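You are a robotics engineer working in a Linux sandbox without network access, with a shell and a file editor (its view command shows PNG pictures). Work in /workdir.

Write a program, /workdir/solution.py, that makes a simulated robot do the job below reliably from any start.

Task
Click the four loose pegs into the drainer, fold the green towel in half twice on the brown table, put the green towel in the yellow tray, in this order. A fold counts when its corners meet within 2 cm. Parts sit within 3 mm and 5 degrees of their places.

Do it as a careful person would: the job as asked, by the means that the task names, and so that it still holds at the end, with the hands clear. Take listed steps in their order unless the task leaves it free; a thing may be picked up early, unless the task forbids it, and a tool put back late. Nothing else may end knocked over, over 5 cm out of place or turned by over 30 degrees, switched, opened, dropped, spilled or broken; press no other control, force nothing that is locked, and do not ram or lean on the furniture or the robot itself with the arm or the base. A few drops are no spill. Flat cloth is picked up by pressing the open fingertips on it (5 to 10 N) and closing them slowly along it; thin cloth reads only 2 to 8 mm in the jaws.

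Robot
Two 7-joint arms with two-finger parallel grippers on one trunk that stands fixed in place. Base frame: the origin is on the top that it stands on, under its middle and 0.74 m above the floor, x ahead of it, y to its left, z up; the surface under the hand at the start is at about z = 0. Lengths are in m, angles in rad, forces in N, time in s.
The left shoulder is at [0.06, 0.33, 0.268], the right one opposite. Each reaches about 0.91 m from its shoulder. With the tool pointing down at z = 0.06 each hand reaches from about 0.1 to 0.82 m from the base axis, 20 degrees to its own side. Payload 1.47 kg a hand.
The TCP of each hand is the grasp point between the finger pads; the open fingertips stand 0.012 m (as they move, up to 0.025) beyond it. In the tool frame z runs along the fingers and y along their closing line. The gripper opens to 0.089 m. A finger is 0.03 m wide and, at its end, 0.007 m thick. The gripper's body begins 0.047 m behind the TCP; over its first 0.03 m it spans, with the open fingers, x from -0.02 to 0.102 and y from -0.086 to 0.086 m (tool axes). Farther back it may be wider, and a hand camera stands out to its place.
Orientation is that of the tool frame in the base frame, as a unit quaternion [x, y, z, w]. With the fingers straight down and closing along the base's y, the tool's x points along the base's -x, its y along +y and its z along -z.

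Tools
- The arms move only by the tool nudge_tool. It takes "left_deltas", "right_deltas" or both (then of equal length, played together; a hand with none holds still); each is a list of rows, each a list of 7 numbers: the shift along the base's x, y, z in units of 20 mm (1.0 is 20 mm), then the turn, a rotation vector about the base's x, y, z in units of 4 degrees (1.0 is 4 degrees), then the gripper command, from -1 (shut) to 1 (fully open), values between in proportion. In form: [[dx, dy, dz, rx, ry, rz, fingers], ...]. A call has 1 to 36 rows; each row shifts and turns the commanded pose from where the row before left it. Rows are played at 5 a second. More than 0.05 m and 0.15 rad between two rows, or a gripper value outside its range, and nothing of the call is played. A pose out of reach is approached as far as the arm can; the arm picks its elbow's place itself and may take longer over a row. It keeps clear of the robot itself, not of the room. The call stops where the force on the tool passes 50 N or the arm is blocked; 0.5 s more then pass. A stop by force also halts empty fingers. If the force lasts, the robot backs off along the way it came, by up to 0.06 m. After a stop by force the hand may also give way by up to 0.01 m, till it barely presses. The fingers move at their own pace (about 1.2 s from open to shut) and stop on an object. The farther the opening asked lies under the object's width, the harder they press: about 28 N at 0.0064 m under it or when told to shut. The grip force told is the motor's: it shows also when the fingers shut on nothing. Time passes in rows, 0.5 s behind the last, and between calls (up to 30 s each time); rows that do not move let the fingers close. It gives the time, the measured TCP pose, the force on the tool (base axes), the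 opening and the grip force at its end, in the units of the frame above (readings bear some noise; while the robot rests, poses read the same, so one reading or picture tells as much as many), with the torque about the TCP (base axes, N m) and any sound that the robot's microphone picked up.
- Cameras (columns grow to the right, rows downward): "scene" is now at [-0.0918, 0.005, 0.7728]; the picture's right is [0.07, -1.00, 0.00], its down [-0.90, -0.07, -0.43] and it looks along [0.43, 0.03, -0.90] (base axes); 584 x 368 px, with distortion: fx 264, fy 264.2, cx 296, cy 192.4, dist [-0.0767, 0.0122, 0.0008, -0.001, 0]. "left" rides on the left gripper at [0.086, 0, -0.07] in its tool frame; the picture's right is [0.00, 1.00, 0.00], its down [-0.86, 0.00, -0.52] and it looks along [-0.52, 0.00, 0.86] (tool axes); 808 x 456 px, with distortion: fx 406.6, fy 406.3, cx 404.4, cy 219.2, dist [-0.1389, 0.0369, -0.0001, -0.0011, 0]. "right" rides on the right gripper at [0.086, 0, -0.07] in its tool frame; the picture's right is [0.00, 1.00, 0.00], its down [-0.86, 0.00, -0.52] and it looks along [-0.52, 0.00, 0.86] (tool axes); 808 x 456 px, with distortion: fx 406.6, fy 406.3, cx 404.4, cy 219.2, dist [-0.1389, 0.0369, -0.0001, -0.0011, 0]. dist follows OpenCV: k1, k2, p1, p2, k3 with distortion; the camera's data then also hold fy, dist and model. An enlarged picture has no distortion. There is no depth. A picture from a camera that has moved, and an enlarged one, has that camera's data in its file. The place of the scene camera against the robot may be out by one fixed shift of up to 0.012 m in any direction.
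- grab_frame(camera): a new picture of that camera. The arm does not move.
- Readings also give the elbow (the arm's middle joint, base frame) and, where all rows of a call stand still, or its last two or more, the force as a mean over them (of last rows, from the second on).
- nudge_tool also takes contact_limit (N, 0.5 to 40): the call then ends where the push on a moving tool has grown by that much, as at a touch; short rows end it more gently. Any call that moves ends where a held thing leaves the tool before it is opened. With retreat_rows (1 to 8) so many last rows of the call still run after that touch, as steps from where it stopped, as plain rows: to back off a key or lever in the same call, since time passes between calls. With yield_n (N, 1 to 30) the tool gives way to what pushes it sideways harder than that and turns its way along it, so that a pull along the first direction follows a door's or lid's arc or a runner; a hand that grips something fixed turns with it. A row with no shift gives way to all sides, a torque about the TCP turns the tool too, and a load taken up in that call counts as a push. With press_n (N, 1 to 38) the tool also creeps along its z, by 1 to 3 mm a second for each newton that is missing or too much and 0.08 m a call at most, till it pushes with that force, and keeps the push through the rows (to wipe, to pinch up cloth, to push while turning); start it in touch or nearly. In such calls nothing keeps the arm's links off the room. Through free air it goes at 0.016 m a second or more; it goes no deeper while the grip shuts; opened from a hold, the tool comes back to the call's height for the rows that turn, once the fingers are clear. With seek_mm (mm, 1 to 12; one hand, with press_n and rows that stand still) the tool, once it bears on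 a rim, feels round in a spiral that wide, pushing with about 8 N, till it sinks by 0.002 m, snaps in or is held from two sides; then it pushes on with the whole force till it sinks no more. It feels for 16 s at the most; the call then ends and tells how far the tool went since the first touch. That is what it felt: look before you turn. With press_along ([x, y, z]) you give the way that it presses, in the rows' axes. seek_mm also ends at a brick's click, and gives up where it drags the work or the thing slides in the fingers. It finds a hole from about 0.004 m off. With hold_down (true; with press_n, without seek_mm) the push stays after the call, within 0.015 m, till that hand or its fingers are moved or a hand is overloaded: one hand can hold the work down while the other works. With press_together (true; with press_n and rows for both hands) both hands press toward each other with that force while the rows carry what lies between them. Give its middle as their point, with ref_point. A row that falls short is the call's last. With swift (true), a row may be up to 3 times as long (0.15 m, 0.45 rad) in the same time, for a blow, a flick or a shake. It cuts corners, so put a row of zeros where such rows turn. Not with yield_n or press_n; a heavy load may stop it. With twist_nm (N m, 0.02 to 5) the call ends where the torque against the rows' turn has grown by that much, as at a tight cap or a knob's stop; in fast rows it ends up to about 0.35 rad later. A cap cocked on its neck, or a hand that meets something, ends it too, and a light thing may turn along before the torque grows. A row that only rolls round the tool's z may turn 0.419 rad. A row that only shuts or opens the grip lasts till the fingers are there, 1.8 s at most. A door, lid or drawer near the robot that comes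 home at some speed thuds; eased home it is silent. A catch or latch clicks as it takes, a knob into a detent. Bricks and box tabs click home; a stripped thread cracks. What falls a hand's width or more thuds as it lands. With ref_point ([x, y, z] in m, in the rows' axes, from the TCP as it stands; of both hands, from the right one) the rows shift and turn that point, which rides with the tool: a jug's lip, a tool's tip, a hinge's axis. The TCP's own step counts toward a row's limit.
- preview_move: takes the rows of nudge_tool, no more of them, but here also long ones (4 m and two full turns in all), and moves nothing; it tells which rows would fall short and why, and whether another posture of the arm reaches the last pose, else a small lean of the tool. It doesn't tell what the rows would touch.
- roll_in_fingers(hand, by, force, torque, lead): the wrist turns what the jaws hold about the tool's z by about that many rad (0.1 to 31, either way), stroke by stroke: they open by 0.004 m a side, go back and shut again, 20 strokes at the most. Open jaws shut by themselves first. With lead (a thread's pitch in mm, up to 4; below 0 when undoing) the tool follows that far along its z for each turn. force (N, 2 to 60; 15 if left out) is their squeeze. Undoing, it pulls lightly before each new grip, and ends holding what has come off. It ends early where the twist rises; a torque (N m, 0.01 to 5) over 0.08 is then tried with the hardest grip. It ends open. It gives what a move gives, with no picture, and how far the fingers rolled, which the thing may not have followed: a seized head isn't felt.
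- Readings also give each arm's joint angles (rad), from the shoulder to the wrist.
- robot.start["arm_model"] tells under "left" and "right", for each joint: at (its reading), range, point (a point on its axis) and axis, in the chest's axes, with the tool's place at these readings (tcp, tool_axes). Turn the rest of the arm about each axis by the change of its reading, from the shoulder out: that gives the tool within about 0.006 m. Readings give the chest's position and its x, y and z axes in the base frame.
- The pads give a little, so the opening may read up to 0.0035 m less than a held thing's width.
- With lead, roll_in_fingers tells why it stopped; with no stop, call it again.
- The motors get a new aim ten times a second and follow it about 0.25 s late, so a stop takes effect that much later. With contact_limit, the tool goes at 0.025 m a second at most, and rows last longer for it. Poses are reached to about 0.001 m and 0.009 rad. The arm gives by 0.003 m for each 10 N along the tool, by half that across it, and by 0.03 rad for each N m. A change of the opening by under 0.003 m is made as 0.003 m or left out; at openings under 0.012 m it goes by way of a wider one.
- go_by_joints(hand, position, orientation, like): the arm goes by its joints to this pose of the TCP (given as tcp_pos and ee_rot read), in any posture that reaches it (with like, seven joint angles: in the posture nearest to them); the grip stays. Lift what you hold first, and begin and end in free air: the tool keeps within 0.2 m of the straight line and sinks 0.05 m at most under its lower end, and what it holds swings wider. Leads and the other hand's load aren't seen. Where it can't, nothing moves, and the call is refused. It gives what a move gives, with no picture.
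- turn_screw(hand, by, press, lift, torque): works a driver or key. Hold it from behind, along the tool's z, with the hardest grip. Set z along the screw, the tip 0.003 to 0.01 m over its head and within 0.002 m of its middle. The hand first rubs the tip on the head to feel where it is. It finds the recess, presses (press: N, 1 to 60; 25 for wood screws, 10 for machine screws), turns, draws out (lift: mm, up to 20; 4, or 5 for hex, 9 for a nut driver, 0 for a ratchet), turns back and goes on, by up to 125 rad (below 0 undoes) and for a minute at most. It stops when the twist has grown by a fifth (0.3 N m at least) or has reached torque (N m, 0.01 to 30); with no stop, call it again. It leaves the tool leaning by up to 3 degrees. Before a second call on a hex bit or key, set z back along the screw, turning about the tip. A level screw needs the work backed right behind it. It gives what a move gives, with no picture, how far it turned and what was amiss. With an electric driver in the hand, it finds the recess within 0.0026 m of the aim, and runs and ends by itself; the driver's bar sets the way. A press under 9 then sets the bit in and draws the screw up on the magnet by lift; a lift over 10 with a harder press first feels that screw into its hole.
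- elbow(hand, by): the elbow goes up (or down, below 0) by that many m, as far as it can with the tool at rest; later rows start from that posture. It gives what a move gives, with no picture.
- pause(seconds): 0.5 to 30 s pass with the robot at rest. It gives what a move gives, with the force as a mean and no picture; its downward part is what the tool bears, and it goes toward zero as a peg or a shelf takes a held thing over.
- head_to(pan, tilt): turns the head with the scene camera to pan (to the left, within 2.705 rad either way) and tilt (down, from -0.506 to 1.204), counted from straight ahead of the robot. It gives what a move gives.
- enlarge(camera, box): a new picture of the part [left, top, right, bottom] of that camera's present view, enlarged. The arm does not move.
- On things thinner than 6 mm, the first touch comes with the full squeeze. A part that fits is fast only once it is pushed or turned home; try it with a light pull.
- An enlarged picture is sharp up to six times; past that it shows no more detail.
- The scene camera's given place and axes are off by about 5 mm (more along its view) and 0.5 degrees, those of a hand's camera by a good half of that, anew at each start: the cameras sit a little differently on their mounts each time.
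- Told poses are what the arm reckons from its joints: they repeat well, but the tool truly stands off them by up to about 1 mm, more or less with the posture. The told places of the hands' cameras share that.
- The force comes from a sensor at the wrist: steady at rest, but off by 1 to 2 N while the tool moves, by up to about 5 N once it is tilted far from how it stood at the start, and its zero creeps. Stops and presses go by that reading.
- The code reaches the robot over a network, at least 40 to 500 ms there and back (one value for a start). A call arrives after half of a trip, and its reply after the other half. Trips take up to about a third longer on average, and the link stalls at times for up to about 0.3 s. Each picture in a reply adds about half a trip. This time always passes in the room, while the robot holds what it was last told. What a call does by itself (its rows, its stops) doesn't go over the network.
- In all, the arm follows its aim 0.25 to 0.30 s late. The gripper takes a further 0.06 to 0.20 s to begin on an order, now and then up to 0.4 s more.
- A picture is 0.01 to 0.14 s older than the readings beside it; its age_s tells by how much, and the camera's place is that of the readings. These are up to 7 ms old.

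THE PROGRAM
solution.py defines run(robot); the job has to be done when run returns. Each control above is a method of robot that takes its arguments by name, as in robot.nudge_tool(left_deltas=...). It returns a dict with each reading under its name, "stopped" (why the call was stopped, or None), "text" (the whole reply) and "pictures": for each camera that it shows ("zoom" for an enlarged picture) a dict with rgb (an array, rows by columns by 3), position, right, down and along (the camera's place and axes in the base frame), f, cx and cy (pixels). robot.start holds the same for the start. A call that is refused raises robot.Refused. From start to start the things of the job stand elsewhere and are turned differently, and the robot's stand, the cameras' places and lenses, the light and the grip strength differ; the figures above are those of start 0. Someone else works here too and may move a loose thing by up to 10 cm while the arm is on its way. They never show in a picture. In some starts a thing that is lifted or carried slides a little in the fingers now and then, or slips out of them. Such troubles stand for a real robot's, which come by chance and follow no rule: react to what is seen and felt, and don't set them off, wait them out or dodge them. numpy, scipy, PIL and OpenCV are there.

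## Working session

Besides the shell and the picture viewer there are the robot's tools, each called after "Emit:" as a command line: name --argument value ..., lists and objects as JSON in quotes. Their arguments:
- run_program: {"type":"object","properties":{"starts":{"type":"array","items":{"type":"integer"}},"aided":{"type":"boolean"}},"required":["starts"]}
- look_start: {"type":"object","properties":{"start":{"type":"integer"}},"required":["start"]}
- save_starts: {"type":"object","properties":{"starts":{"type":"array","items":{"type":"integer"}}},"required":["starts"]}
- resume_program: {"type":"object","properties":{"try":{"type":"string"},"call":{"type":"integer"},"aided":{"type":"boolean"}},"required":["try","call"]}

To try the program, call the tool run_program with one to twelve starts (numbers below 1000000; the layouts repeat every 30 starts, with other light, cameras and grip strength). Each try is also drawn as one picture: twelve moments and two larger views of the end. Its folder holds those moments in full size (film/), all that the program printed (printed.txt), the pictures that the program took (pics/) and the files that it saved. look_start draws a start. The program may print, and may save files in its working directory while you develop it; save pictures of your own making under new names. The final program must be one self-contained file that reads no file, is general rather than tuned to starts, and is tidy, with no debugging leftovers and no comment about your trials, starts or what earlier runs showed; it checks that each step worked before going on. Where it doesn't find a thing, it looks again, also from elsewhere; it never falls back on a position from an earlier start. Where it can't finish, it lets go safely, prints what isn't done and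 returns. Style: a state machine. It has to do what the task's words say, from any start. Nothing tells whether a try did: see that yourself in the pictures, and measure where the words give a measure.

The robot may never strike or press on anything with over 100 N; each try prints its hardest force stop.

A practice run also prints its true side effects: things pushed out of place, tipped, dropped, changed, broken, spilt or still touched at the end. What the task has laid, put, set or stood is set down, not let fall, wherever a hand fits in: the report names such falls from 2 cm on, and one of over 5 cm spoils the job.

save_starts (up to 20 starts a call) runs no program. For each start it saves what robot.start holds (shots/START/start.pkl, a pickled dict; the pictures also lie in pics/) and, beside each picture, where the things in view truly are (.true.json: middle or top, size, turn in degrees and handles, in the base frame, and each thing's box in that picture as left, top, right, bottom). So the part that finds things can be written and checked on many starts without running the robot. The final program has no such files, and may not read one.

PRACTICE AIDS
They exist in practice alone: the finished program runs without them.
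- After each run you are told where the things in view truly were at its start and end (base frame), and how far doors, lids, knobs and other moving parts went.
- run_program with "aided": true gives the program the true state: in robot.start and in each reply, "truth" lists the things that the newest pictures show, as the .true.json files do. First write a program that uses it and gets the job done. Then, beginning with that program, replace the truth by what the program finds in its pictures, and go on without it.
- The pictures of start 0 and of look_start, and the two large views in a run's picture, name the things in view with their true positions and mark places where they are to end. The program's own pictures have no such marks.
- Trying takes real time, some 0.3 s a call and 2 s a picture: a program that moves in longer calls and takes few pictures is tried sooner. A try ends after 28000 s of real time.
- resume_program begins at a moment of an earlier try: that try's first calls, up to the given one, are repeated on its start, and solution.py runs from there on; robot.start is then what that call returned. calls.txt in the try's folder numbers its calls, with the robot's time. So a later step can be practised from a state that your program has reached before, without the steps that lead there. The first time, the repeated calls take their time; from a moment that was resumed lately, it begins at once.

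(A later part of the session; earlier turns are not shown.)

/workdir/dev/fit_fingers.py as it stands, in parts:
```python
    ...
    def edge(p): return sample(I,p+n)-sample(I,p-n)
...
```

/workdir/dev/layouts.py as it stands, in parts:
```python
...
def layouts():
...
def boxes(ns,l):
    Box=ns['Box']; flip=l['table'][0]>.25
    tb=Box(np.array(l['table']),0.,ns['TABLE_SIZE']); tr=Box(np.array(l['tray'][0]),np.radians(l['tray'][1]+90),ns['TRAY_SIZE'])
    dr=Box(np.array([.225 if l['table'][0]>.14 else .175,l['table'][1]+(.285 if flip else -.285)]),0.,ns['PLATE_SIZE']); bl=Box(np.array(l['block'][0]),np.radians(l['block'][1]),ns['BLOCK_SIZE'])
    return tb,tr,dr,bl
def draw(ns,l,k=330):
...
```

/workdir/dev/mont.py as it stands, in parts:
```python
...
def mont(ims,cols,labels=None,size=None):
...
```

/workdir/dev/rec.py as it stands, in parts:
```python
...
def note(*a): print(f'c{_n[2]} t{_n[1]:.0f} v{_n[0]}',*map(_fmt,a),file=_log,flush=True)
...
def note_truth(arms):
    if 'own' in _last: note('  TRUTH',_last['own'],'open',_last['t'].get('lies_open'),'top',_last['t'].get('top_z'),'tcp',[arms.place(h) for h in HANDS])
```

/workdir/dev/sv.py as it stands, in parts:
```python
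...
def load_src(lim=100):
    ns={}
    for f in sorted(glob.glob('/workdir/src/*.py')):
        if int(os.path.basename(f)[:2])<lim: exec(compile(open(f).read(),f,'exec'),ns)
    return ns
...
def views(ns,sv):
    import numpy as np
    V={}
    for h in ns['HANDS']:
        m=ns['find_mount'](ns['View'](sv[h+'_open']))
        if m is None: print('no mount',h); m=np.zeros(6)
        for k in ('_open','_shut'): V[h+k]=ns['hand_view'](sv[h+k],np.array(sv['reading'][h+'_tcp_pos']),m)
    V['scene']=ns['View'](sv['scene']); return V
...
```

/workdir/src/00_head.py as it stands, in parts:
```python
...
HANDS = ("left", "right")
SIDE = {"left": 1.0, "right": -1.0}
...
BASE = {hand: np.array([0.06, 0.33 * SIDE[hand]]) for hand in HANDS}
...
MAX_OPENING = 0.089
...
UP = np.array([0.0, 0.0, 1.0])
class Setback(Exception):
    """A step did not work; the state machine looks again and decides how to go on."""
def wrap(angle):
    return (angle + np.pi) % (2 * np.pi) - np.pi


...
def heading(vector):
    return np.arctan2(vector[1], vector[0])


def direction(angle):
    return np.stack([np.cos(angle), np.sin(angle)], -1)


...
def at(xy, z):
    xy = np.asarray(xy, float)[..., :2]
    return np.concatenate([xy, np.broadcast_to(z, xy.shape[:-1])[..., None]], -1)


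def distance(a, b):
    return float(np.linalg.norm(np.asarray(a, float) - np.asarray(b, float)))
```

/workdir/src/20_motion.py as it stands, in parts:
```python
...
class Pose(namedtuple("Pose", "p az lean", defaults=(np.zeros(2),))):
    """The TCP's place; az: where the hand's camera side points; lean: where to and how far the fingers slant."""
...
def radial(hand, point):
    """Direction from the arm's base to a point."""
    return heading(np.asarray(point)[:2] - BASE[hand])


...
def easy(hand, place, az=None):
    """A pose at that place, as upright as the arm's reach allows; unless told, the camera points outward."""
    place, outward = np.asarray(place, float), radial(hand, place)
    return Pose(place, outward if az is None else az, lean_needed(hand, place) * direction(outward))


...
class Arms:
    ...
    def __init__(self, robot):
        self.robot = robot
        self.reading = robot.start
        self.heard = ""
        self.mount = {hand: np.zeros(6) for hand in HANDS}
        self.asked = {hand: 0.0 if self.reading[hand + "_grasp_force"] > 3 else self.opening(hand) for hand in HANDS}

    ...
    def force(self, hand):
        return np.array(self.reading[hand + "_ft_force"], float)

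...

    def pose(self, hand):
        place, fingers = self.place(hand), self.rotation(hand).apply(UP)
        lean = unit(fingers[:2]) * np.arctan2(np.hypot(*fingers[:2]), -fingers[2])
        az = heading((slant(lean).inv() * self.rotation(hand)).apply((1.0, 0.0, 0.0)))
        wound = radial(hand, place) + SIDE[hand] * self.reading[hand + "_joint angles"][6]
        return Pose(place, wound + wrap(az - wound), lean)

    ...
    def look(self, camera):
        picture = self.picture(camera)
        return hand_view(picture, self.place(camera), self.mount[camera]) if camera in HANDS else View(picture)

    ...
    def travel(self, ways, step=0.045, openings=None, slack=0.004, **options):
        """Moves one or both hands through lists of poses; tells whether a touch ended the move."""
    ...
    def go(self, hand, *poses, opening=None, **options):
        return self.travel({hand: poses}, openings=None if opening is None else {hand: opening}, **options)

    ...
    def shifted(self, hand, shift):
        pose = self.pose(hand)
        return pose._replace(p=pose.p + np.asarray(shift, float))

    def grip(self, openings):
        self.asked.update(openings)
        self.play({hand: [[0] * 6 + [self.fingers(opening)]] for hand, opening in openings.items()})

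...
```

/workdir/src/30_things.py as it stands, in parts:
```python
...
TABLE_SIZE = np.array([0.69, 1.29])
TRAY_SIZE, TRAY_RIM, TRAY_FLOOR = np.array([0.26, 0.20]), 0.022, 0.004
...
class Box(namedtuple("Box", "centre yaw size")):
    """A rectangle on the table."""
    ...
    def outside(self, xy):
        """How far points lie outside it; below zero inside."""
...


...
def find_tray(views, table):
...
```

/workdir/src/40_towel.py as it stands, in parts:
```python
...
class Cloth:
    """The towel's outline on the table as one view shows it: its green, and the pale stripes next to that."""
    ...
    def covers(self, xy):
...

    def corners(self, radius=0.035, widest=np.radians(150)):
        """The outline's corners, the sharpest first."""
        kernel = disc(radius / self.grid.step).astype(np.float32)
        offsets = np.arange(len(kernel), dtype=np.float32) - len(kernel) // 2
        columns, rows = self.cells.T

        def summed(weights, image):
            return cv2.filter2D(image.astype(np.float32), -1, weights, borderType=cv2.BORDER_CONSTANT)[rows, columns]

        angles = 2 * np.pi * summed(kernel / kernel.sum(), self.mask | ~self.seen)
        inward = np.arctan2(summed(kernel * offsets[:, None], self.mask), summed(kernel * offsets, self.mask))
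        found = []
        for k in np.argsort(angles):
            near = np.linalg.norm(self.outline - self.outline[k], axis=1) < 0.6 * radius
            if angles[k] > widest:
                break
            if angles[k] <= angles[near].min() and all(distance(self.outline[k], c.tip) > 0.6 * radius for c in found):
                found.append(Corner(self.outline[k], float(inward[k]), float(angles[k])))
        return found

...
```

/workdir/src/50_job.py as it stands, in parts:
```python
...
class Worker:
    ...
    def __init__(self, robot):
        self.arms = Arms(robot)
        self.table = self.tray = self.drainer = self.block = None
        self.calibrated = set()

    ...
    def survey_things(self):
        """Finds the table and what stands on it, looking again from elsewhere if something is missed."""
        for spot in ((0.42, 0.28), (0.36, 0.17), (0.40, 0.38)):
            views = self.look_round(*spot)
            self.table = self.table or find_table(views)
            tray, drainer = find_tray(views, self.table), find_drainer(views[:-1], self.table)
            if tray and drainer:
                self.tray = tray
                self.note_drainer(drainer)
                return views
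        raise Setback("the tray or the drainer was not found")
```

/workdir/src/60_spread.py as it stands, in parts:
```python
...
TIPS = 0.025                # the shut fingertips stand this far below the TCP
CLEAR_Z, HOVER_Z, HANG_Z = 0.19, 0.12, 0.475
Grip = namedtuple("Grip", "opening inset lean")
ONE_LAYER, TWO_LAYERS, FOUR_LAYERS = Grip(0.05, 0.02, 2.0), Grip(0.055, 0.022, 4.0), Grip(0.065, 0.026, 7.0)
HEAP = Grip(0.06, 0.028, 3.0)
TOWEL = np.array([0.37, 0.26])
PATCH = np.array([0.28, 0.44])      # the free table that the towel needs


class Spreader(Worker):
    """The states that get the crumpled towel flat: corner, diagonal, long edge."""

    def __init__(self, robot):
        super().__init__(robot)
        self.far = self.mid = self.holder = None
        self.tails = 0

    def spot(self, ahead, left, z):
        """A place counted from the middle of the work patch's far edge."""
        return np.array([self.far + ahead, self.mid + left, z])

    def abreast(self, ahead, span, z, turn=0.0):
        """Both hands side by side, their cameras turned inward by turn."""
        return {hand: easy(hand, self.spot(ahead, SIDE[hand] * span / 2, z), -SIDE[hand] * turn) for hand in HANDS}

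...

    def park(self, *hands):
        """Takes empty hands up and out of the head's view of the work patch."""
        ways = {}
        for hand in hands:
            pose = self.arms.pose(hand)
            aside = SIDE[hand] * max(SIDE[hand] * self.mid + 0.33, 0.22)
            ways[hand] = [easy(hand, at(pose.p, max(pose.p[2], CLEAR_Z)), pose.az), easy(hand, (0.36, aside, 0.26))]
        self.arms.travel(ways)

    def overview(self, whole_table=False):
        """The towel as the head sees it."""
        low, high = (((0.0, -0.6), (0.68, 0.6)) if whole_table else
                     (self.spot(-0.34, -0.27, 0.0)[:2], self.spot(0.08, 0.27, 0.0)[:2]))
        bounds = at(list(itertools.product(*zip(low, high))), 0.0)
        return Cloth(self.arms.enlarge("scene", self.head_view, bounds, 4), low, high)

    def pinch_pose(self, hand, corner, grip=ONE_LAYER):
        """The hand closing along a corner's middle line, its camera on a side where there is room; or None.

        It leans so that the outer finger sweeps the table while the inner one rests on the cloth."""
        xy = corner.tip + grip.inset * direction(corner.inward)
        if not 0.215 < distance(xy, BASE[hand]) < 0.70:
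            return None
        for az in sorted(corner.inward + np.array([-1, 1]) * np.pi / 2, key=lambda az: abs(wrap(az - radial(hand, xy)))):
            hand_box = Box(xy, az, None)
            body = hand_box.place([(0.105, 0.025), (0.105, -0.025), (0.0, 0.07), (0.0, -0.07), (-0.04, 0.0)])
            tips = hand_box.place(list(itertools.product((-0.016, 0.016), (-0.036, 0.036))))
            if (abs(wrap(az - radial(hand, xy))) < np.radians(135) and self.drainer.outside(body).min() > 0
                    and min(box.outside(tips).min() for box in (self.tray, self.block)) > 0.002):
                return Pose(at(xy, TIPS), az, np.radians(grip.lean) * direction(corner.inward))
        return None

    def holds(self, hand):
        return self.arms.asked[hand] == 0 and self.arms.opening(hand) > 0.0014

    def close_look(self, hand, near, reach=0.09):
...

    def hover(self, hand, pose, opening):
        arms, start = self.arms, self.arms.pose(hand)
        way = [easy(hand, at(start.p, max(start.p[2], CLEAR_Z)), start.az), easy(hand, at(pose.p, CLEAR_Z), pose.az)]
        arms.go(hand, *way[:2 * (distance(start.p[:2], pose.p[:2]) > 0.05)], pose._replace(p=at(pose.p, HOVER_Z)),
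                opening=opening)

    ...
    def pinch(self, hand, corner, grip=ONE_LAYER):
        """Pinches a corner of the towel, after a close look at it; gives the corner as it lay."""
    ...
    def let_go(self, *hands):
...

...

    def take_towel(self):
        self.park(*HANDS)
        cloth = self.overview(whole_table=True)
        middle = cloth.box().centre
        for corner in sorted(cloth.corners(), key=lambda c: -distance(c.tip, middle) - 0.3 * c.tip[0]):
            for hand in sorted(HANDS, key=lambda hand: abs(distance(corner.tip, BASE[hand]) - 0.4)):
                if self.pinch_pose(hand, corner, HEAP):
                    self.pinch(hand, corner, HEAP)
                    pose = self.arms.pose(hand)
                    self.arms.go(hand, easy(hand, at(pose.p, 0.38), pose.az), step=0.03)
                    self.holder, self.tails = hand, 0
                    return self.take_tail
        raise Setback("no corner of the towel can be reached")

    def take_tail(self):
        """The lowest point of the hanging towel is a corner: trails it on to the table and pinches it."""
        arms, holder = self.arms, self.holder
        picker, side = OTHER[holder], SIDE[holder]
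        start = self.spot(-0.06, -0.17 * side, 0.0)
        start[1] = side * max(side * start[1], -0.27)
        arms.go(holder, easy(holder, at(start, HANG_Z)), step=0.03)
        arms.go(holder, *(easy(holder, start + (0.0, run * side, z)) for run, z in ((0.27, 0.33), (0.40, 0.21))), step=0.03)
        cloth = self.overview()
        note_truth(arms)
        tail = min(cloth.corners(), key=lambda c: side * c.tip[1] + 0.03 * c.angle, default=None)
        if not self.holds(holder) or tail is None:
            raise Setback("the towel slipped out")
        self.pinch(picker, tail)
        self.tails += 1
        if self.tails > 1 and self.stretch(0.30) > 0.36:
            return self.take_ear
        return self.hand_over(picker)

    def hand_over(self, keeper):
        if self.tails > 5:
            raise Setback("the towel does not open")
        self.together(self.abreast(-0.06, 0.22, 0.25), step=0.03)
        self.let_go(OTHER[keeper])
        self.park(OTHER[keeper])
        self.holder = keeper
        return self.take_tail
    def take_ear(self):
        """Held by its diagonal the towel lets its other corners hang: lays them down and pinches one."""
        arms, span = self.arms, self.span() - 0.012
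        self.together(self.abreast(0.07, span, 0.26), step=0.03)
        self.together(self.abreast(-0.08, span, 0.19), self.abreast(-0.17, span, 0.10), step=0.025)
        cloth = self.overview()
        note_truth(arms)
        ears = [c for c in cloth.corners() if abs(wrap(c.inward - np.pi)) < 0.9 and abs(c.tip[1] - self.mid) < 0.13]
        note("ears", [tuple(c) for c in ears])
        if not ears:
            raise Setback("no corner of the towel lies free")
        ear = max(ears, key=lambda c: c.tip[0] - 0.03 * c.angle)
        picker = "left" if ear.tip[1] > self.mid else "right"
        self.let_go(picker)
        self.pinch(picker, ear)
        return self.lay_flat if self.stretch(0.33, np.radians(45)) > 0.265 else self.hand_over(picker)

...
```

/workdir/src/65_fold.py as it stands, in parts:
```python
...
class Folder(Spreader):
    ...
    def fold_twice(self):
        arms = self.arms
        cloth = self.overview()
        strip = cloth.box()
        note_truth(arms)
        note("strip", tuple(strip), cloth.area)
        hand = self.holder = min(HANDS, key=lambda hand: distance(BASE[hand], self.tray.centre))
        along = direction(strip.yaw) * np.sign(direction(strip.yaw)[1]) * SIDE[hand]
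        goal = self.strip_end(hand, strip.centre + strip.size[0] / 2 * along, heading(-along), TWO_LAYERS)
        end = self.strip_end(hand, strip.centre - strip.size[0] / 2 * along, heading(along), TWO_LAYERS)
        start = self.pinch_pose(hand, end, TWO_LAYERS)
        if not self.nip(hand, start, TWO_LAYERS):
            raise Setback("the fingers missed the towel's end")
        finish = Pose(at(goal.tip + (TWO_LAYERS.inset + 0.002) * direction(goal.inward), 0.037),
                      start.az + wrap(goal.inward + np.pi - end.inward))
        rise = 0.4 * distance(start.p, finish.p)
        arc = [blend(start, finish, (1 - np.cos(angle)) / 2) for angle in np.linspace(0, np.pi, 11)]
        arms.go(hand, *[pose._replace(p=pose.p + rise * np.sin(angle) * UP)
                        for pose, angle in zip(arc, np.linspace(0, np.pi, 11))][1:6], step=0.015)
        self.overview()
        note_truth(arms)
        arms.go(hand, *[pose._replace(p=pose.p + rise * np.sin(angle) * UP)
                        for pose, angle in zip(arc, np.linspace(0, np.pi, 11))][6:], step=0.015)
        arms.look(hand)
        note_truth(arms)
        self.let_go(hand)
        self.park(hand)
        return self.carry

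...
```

View /workdir/view/a.png

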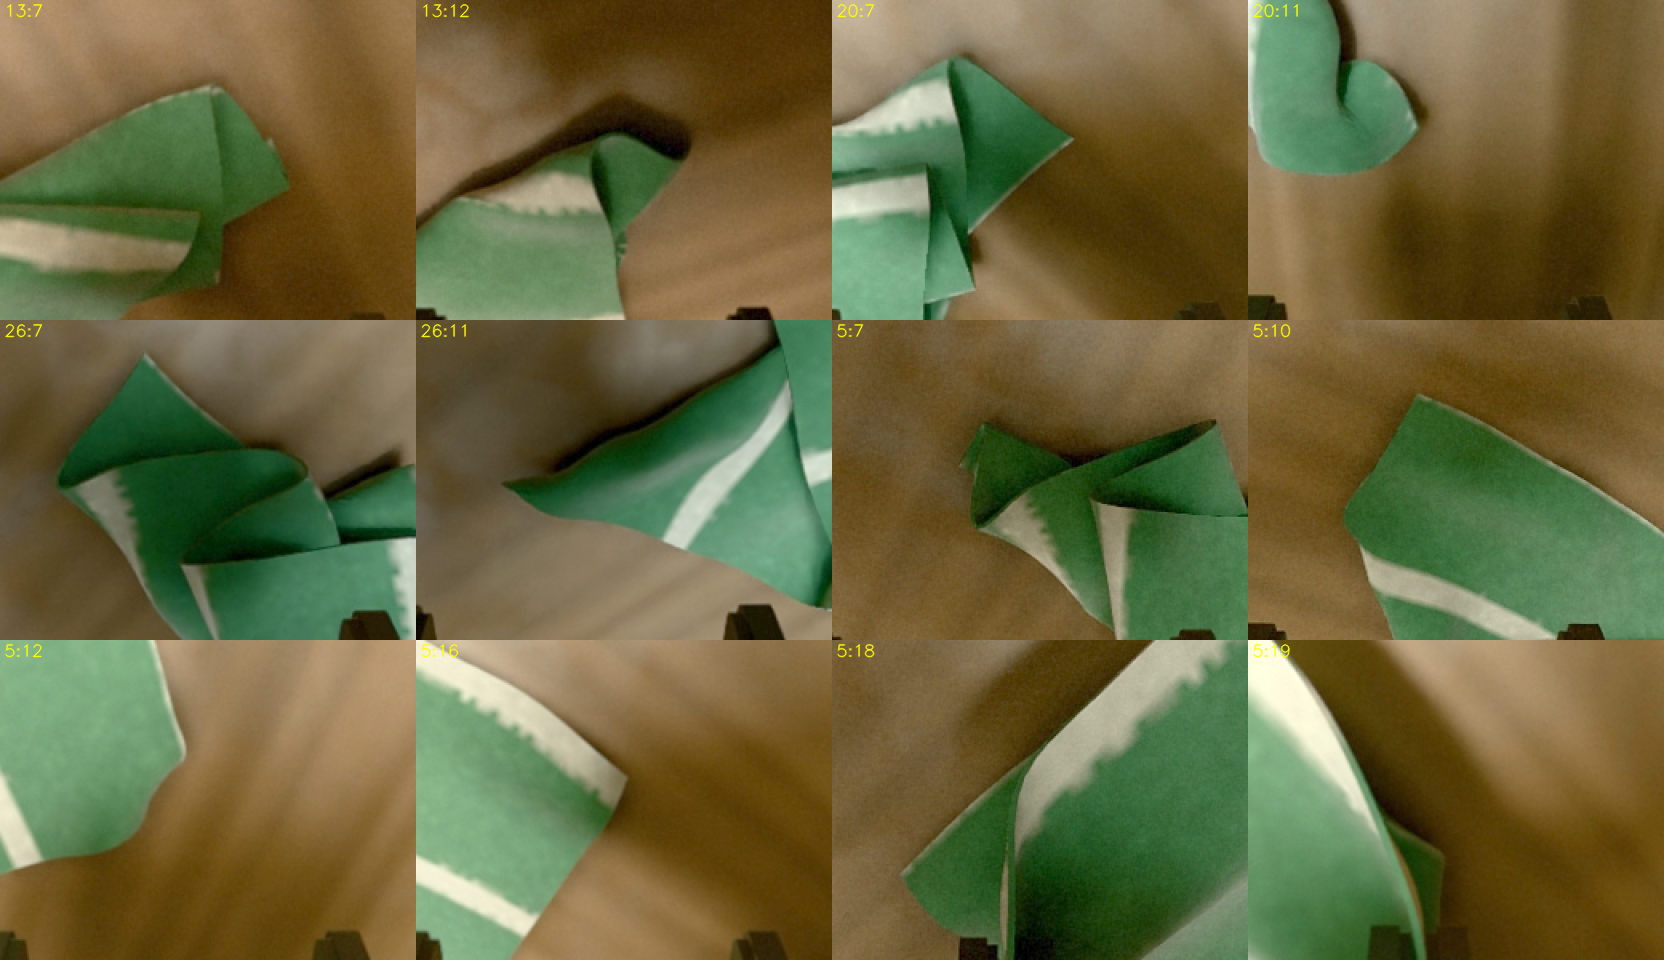

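```bash
cd /workdir
cat > src/58_room.py <<'EOF'
# ---------------------------------------------------------------- the job: room for the towel
CLEAR_Z = 0.19              # at this height the fingers clear the drainer's pegs
PATCH = np.array([0.28, 0.45])      # the free table that the towel needs
RIM_GRIP_Z, RIM_OPENING = 0.036, 0.026


def spread_over(box):
    return box.place(box.size * np.array(list(itertools.product(np.linspace(-0.5, 0.5, 13), repeat=2))))


class RoomMaker(Worker):
    """Chooses a free patch of table for the towel; slides the tray out of it and, later, back."""

    def __init__(self, robot):
        super().__init__(robot)
        self.far = self.mid = self.tray_home = None

    def spot(self, ahead, left, z):
        """A place counted from the middle of the patch's far edge."""
        return np.array([self.far + ahead, self.mid + left, z])

    def park(self, *hands):
        """Takes empty hands up and out of the head's view of the patch."""
        ways = {}
        for hand in hands:
            pose = self.arms.pose(hand)
            aside = SIDE[hand] * max(SIDE[hand] * self.mid + 0.33, 0.22)
            ways[hand] = [easy(hand, at(pose.p, max(pose.p[2], CLEAR_Z)), pose.az), easy(hand, (0.36, aside, 0.26), 0.0)]
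        self.arms.travel(ways)

    def tray_hand(self):
        return "left" if self.tray.centre[1] > self.drainer.centre[1] else "right"

    def tray_place(self, patch):
        """The nearest place for the tray that is outside the patch and handy for its arm; or None."""
        base, outline = BASE[self.tray_hand()], spread_over(self.tray)
        shifts = sorted(itertools.product(np.arange(0, 0.16, 0.015), SIDE[self.tray_hand()] * np.arange(0, 0.36, 0.015)),
                        key=lambda shift: np.hypot(*shift))
        for shift in np.array(shifts):
            moved = self.tray._replace(centre=self.tray.centre + shift)
            if (patch.outside(outline + shift).min() > 0 and distance(moved.centre, base) > 0.275
                    and self.table.outside(outline + shift).max() < 0.015
                    and (not shift.any() or moved.outside(base) > 0.085)):
                return moved
        return None

    def make_room(self):
        self.far = min(self.table.centre[0] + TABLE_SIZE[0] / 2 - 0.03, 0.44)
        fixed = np.concatenate([spread_over(box) for box in (self.drainer, self.block)])
        plans = []
        for mid in np.arange(-0.33, 0.335, 0.01):
            patch = Box(np.array([self.far - 0.11, mid]), 0.0, PATCH)
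            between = (mid - self.drainer.centre[1]) * SIDE[self.tray_hand()] > 0
            place = between and patch.outside(fixed).min() > 0 and self.tray_place(patch)
            if place:
                slide = distance(place.centre, self.tray.centre)
                plans.append((abs(mid) + 0.3 * slide + 0.08 * (slide > 0), mid, place))
        if not plans:
            raise Setback("there is no room for the towel")
        _, self.mid, place = min(plans, key=lambda plan: plan[0])
        note("plan", self.far, self.mid, "tray", self.tray.centre, "->", place.centre)
        if distance(place.centre, self.tray.centre) > 0:
            self.tray_home = self.tray_home or self.tray
            self.slide_tray(place.centre)
        return self.take_towel

    def look_at_tray(self):
        """Finds the tray afresh with the hand's camera; gives the view."""
        hand = self.tray_hand()
        for outward in (0.08, 0.14):
            place = self.tray.centre + outward * direction(radial(hand, self.tray.centre))
            place[1] = np.clip(place[1], *(self.table.centre[1] + np.array([-0.55, 0.55])))
            self.arms.go(hand, easy(hand, at(place, 0.33)), opening=MAX_OPENING)
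            view = self.arms.look(hand)
            tray = find_tray([view], self.table)
            if tray:
                self.tray = tray
                return view
        raise Setback("the tray is no longer where it was")

    def slide_tray(self, goal):
        """Takes the tray by its rim, where the towel is not in the way, and slides it to the goal."""
        arms, hand = self.arms, self.tray_hand()
        view = self.look_at_tray()
        shift = goal - self.tray.centre
        way = [np.zeros(2), shift * ((1, 0) if shift[0] > 0 else (0, 1)), shift]
        towel = Cloth(view, self.tray.centre - 0.24, self.tray.centre + 0.24, 0.002, z=0.012)
        grips = []
        for axis, sign, share, turn in itertools.product((0, 1), (-1, 1), (-0.25, 0.0, 0.25), (-1, 1)):
            xy = self.tray.place((TRAY_SIZE - 0.004) * np.roll((sign / 2, share), axis))
            az = self.tray.yaw + (axis + turn) * np.pi / 2
            reaches = [distance(xy + step, BASE[hand]) for step in way]
            twist = max(abs(wrap(az - radial(hand, xy + step))) for step in way)
            ends = [Box(xy + step, az, None).place([(0.105, 0.0), (0.0, 0.07), (0.0, -0.07)]) for step in way]
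            if 0.225 < min(reaches) and max(reaches) < 0.66 and twist < 2.1 and self.has_room(np.concatenate(ends)):
                free = np.linalg.norm(towel.outline - xy, axis=1).min() * (-1 if towel.covers(xy) else 1)
                grips.append((min(free, 0.04) - 0.01 * abs(share) - 0.002 * twist, xy, az))
        if not grips:
            raise Setback("the tray's rim cannot be reached")
        _, xy, az = max(grips, key=lambda grip: grip[0])
        arms.go(hand, easy(hand, at(xy, 0.15), az), Pose(at(xy, 0.06), az), opening=RIM_OPENING)
        if arms.go(hand, Pose(at(xy, RIM_GRIP_Z), az), contact_limit=5):
            raise Setback("the fingers met something at the tray's rim")
        arms.grip({hand: 0.0})
        note("rim", xy, az, arms.opening(hand), arms.force(hand))
        if not 0.0005 < arms.opening(hand) < 0.008:
            raise Setback("the fingers missed the tray's rim")
        arms.go(hand, *(Pose(at(xy + step, RIM_GRIP_Z + 0.001), az) for step in way[1:]), step=0.012)
        note("slid", arms.force(hand))
        arms.grip({hand: RIM_OPENING})
        arms.go(hand, arms.shifted(hand, 0.1 * UP), step=0.03)
        self.tray = self.tray._replace(centre=goal)
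        self.look_at_tray()
        note("tray now", self.tray.centre - goal, self.tray.yaw)
        if distance(self.tray.centre, goal) > 0.02:
            raise Setback("the tray did not follow")

    def has_room(self, points):
        """Whether parts of a low hand may be there: clear of the drainer and of walls behind the table."""
        return (self.drainer.outside(points).min() > 0 and points[:, 0].max() < 0.59
                and np.abs(points[:, 1] - self.table.centre[1]).max() < TABLE_SIZE[1] / 2)
EOF
python - <<'EOF'
p='/workdir/src/60_spread.py'; s=open(p).read()
s=s.replace("CLEAR_Z, HOVER_Z, HANG_Z = 0.19, 0.12, 0.475","HOVER_Z, HANG_Z = 0.12, 0.475")
s=s.replace("PATCH = np.array([0.28, 0.44])      # the free table that the towel needs\n","").replace("HEAP = Grip(0.06, 0.028, 3.0)\n","")
s=s.replace("class Spreader(Worker):","class Spreader(RoomMaker):").replace("self.far = self.mid = self.holder = None","self.holder = None")
a=s.index("    def spot("); b=s.index("    def abreast"); s=s[:a]+s[b:]
a=s.index("    def park("); b=s.index("    def overview"); s=s[:a]+s[b:]
s=s.replace("self.drainer.outside(body).min() > 0","self.has_room(body)")
s=s.replace('return self.arms.asked[hand] == 0 and self.arms.opening(hand) > 0.0014','return self.arms.asked[hand] < 0.03 and self.arms.opening(hand) > 0.0014')
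a=s.index("    def take_towel"); b=s.index("    def take_tail")
s=s[:a]+'''    def take_towel(self):
        """Takes the towel anyhow: a heap by one end, one that lies open by a corner."""
        self.park(*HANDS)
        cloth = self.overview(whole_table=True)
        heaped = cloth.area < 0.45 * TOWEL.prod()
        self.holder, self.tails = (heaped and self.grab_heap(cloth)) or self.grab_corner(cloth), 0
        pose = self.arms.pose(self.holder)
        self.arms.go(self.holder, easy(self.holder, at(pose.p, 0.38), pose.az), step=0.03)
        return self.take_tail

    def grab_heap(self, cloth):
        """Gathers the heap between the fingers, just hard enough: a hard grip would knot the layers."""
        arms, box = self.arms, cloth.box()
        outward = direction(box.yaw) * np.sign(np.cos(box.yaw))
        xy = cloth.middle(box.centre + (box.size[0] / 2 - 0.05) * outward, 0.06)
        for hand, az in itertools.product(sorted(HANDS, key=lambda hand: abs(distance(xy, BASE[hand]) - 0.42)),
                                          (heading(outward), heading(outward) + 0.6, heading(outward) - 0.6)):
            if self.hand_fits(hand, xy, az, 0.07):
                break
        else:
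            return None
        self.hover(hand, Pose(at(xy, TIPS), az), 0.07, 0.17)
        xy = self.close_look(hand, xy).middle(xy, 0.05)
        if xy is None:
            raise Setback("the towel is no longer where it was")
        if not self.hand_fits(hand, xy, az, 0.07):
            return None
        arms.go(hand, Pose(at(xy, 0.11), az), Pose(at(xy, 0.06), az), step=0.03)
        arms.go(hand, Pose(at(xy, 0.031), az), contact_limit=5)
        for opening in (0.04, 0.022, 0.018, 0.014, 0.0105, 0.007, 0.0035, 0.0):
            arms.grip({hand: opening})
            note("gather", opening, arms.opening(hand), arms.squeeze(hand), arms.force(hand))
            if arms.squeeze(hand) > 3:
                break
        return hand if self.holds(hand) else None

    def grab_corner(self, cloth):
        for corner in cloth.corners():
            for hand in sorted(HANDS, key=lambda hand: abs(distance(corner.tip, BASE[hand]) - 0.42)):
                if self.pinch_pose(hand, corner):
                    self.pinch(hand, corner)
                    return hand
        raise Setback("no corner of the towel can be reached")

'''+s[b:]
a=s.index("    def pinch_pose"); b=s.index("    def holds")
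s=s[:a]+'''    def hand_fits(self, hand, xy, az, opening):
        """Whether the hand can stand on the table there."""
        frame = Box(xy, az, None)
        body = frame.place([(0.105, 0.025), (0.105, -0.025), (0.0, 0.07), (0.0, -0.07), (-0.04, 0.0)])
        tips = frame.place(list(itertools.product((-0.016, 0.016), np.linspace(-1, 1, 15) * (opening / 2 + 0.008))))
        return (0.215 < distance(xy, BASE[hand]) < 0.70 and abs(wrap(az - radial(hand, xy))) < np.radians(135)
                and self.has_room(body) and self.table.outside(tips).max() < 0.012
                and self.block.outside(tips).min() > 0.002 and np.abs(self.tray.outside(tips) + 0.002).min() > 0.004)

    def pinch_pose(self, hand, corner, grip=ONE_LAYER):
        """The hand closing along a corner's middle line, its camera on a side where there is room; or None.

        It leans so that the outer finger sweeps the table while the inner one rests on the cloth."""
        xy = corner.tip + grip.inset * direction(corner.inward)
        for az in sorted(corner.inward + np.array([-1, 1]) * np.pi / 2, key=lambda az: abs(wrap(az - radial(hand, xy)))):
            if self.hand_fits(hand, xy, az, grip.opening):
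                return Pose(at(xy, TIPS), az, np.radians(grip.lean) * direction(corner.inward))
        return None

'''+s[b:]
s=s.replace("def hover(self, hand, pose, opening):","def hover(self, hand, pose, opening, z=HOVER_Z):").replace("pose._replace(p=at(pose.p, HOVER_Z)),","pose._replace(p=at(pose.p, z)),")
s=s.replace("self.abreast(0.07, span, 0.26)","self.abreast(0.05, span, 0.255)")
open(p,'w').write(s)
p='/workdir/src/40_towel.py'; s=open(p).read()
s=s.replace('''    def corners(self''','''    def middle(self, near, radius):
        """The middle of the cloth within radius of a place; None if there is little of it."""
        within = np.linalg.norm(self.grid.xy - near, axis=-1) < radius
        covered = self.grid.xy[within & (self.mask > 0)]
        return covered.mean(0) if len(covered) > 0.15 * within.sum() else None

    def corners(self''')
open(p,'w').write(s)
p='/workdir/src/20_motion.py'; s=open(p).read()
s=s.replace('''    def pose(self, hand):''','''    def squeeze(self, hand):
        return float(self.reading[hand + "_grasp_force"])

    def pose(self, hand):''').replace('self.reading[hand + "_grasp_force"] > 3 else','self.squeeze(hand) > 3 else')
open(p,'w').write(s)
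p='/workdir/src/50_job.py'; s=open(p).read()
s=s.replace("self.table = self.tray = self.drainer = self.block = None","self.table = self.tray = self.drainer = self.block = self.head_view = None")
s=s.replace("                self.tray = tray\n","                self.tray, self.head_view = tray, views[-1]\n")
open(p,'w').write(s)
p='/workdir/src/65_fold.py'; s=open(p).read()
s=s.replace("hand = self.holder = min(HANDS, key=lambda hand: distance(BASE[hand], self.tray.centre))","hand = self.holder = self.tray_hand()")
s=s.replace('''        note_truth(arms)
        return None
''','''        note_truth(arms)
        return self.tidy_up

    def tidy_up(self):
        if self.tray_home:
            self.slide_tray(self.tray_home.centre)
        self.park(*HANDS)
        return None
''')
open(p,'w').write(s)
EOF
cat > dev/x_cloth.py <<'EOF'
import traceback
class Dev(Job,Folder):
    n=0
    def pegs_done(self): return self.make_room
    def go_on(self,state):
        while state:
            note('state',state.__name__)
            try: state=state()
            except Setback as s:
                note('SETBACK',s); self.arms.look('scene'); note_truth(self.arms); self.n+=1
                if self.n>1 or state.__name__ not in('take_towel','take_tail','take_ear','take_edge') or 'limit' in str(s): return
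                self.let_go(*HANDS); state=self.take_towel
            except Exception: note(traceback.format_exc()); return
    def survey(self):
        nxt=super().survey()
        return self.make_room if self.table.centre[0]>.25 and SKIP_FLIPPED_PEGS else nxt
SKIP_FLIPPED_PEGS=True
def run(robot):
    j=Dev(robot); j.go_on(j.begin)
EOF
cat > dev/t_plan.py <<'EOF'
from layouts import *; from mont import *
import time
ns=load_src(); ns['note']=lambda *a:None; L=layouts(); ims=[];lab=[]
class R: start={'left_grasp_force':0,'right_grasp_force':0,'left_gripper_width':0,'right_gripper_width':0}
for s,l in L.items():
    w=ns['Folder'](R()); w.table,w.tray,w.drainer,w.block=boxes(ns,l); goal=[]; w.slide_tray=goal.append; im,px=draw(ns,l,220); t=time.time()
    try: w.make_room()
    except ns['Setback'] as e: print(s,e); continue
    q=np.array([(1,1),(1,-1),(-1,-1),(-1,1)])/2
    for b in [ns['Box'](np.array([w.far-.11,w.mid]),0.,ns['PATCH'])]+[w.tray._replace(centre=g) for g in goal]: cv2.polylines(im,[np.array([px(p) for p in b.place(b.size*q)])],True,(0,0,0),1)
    ims.append(im); lab.append(f'{s} mid {w.mid:.2f} {time.time()-t:.1f}s')
cv2.imwrite('/workdir/view/a.png',mont(ims,5,lab))
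EOF
cd dev && python t_plan.py
```

```text
23 there is no room for the towel
```

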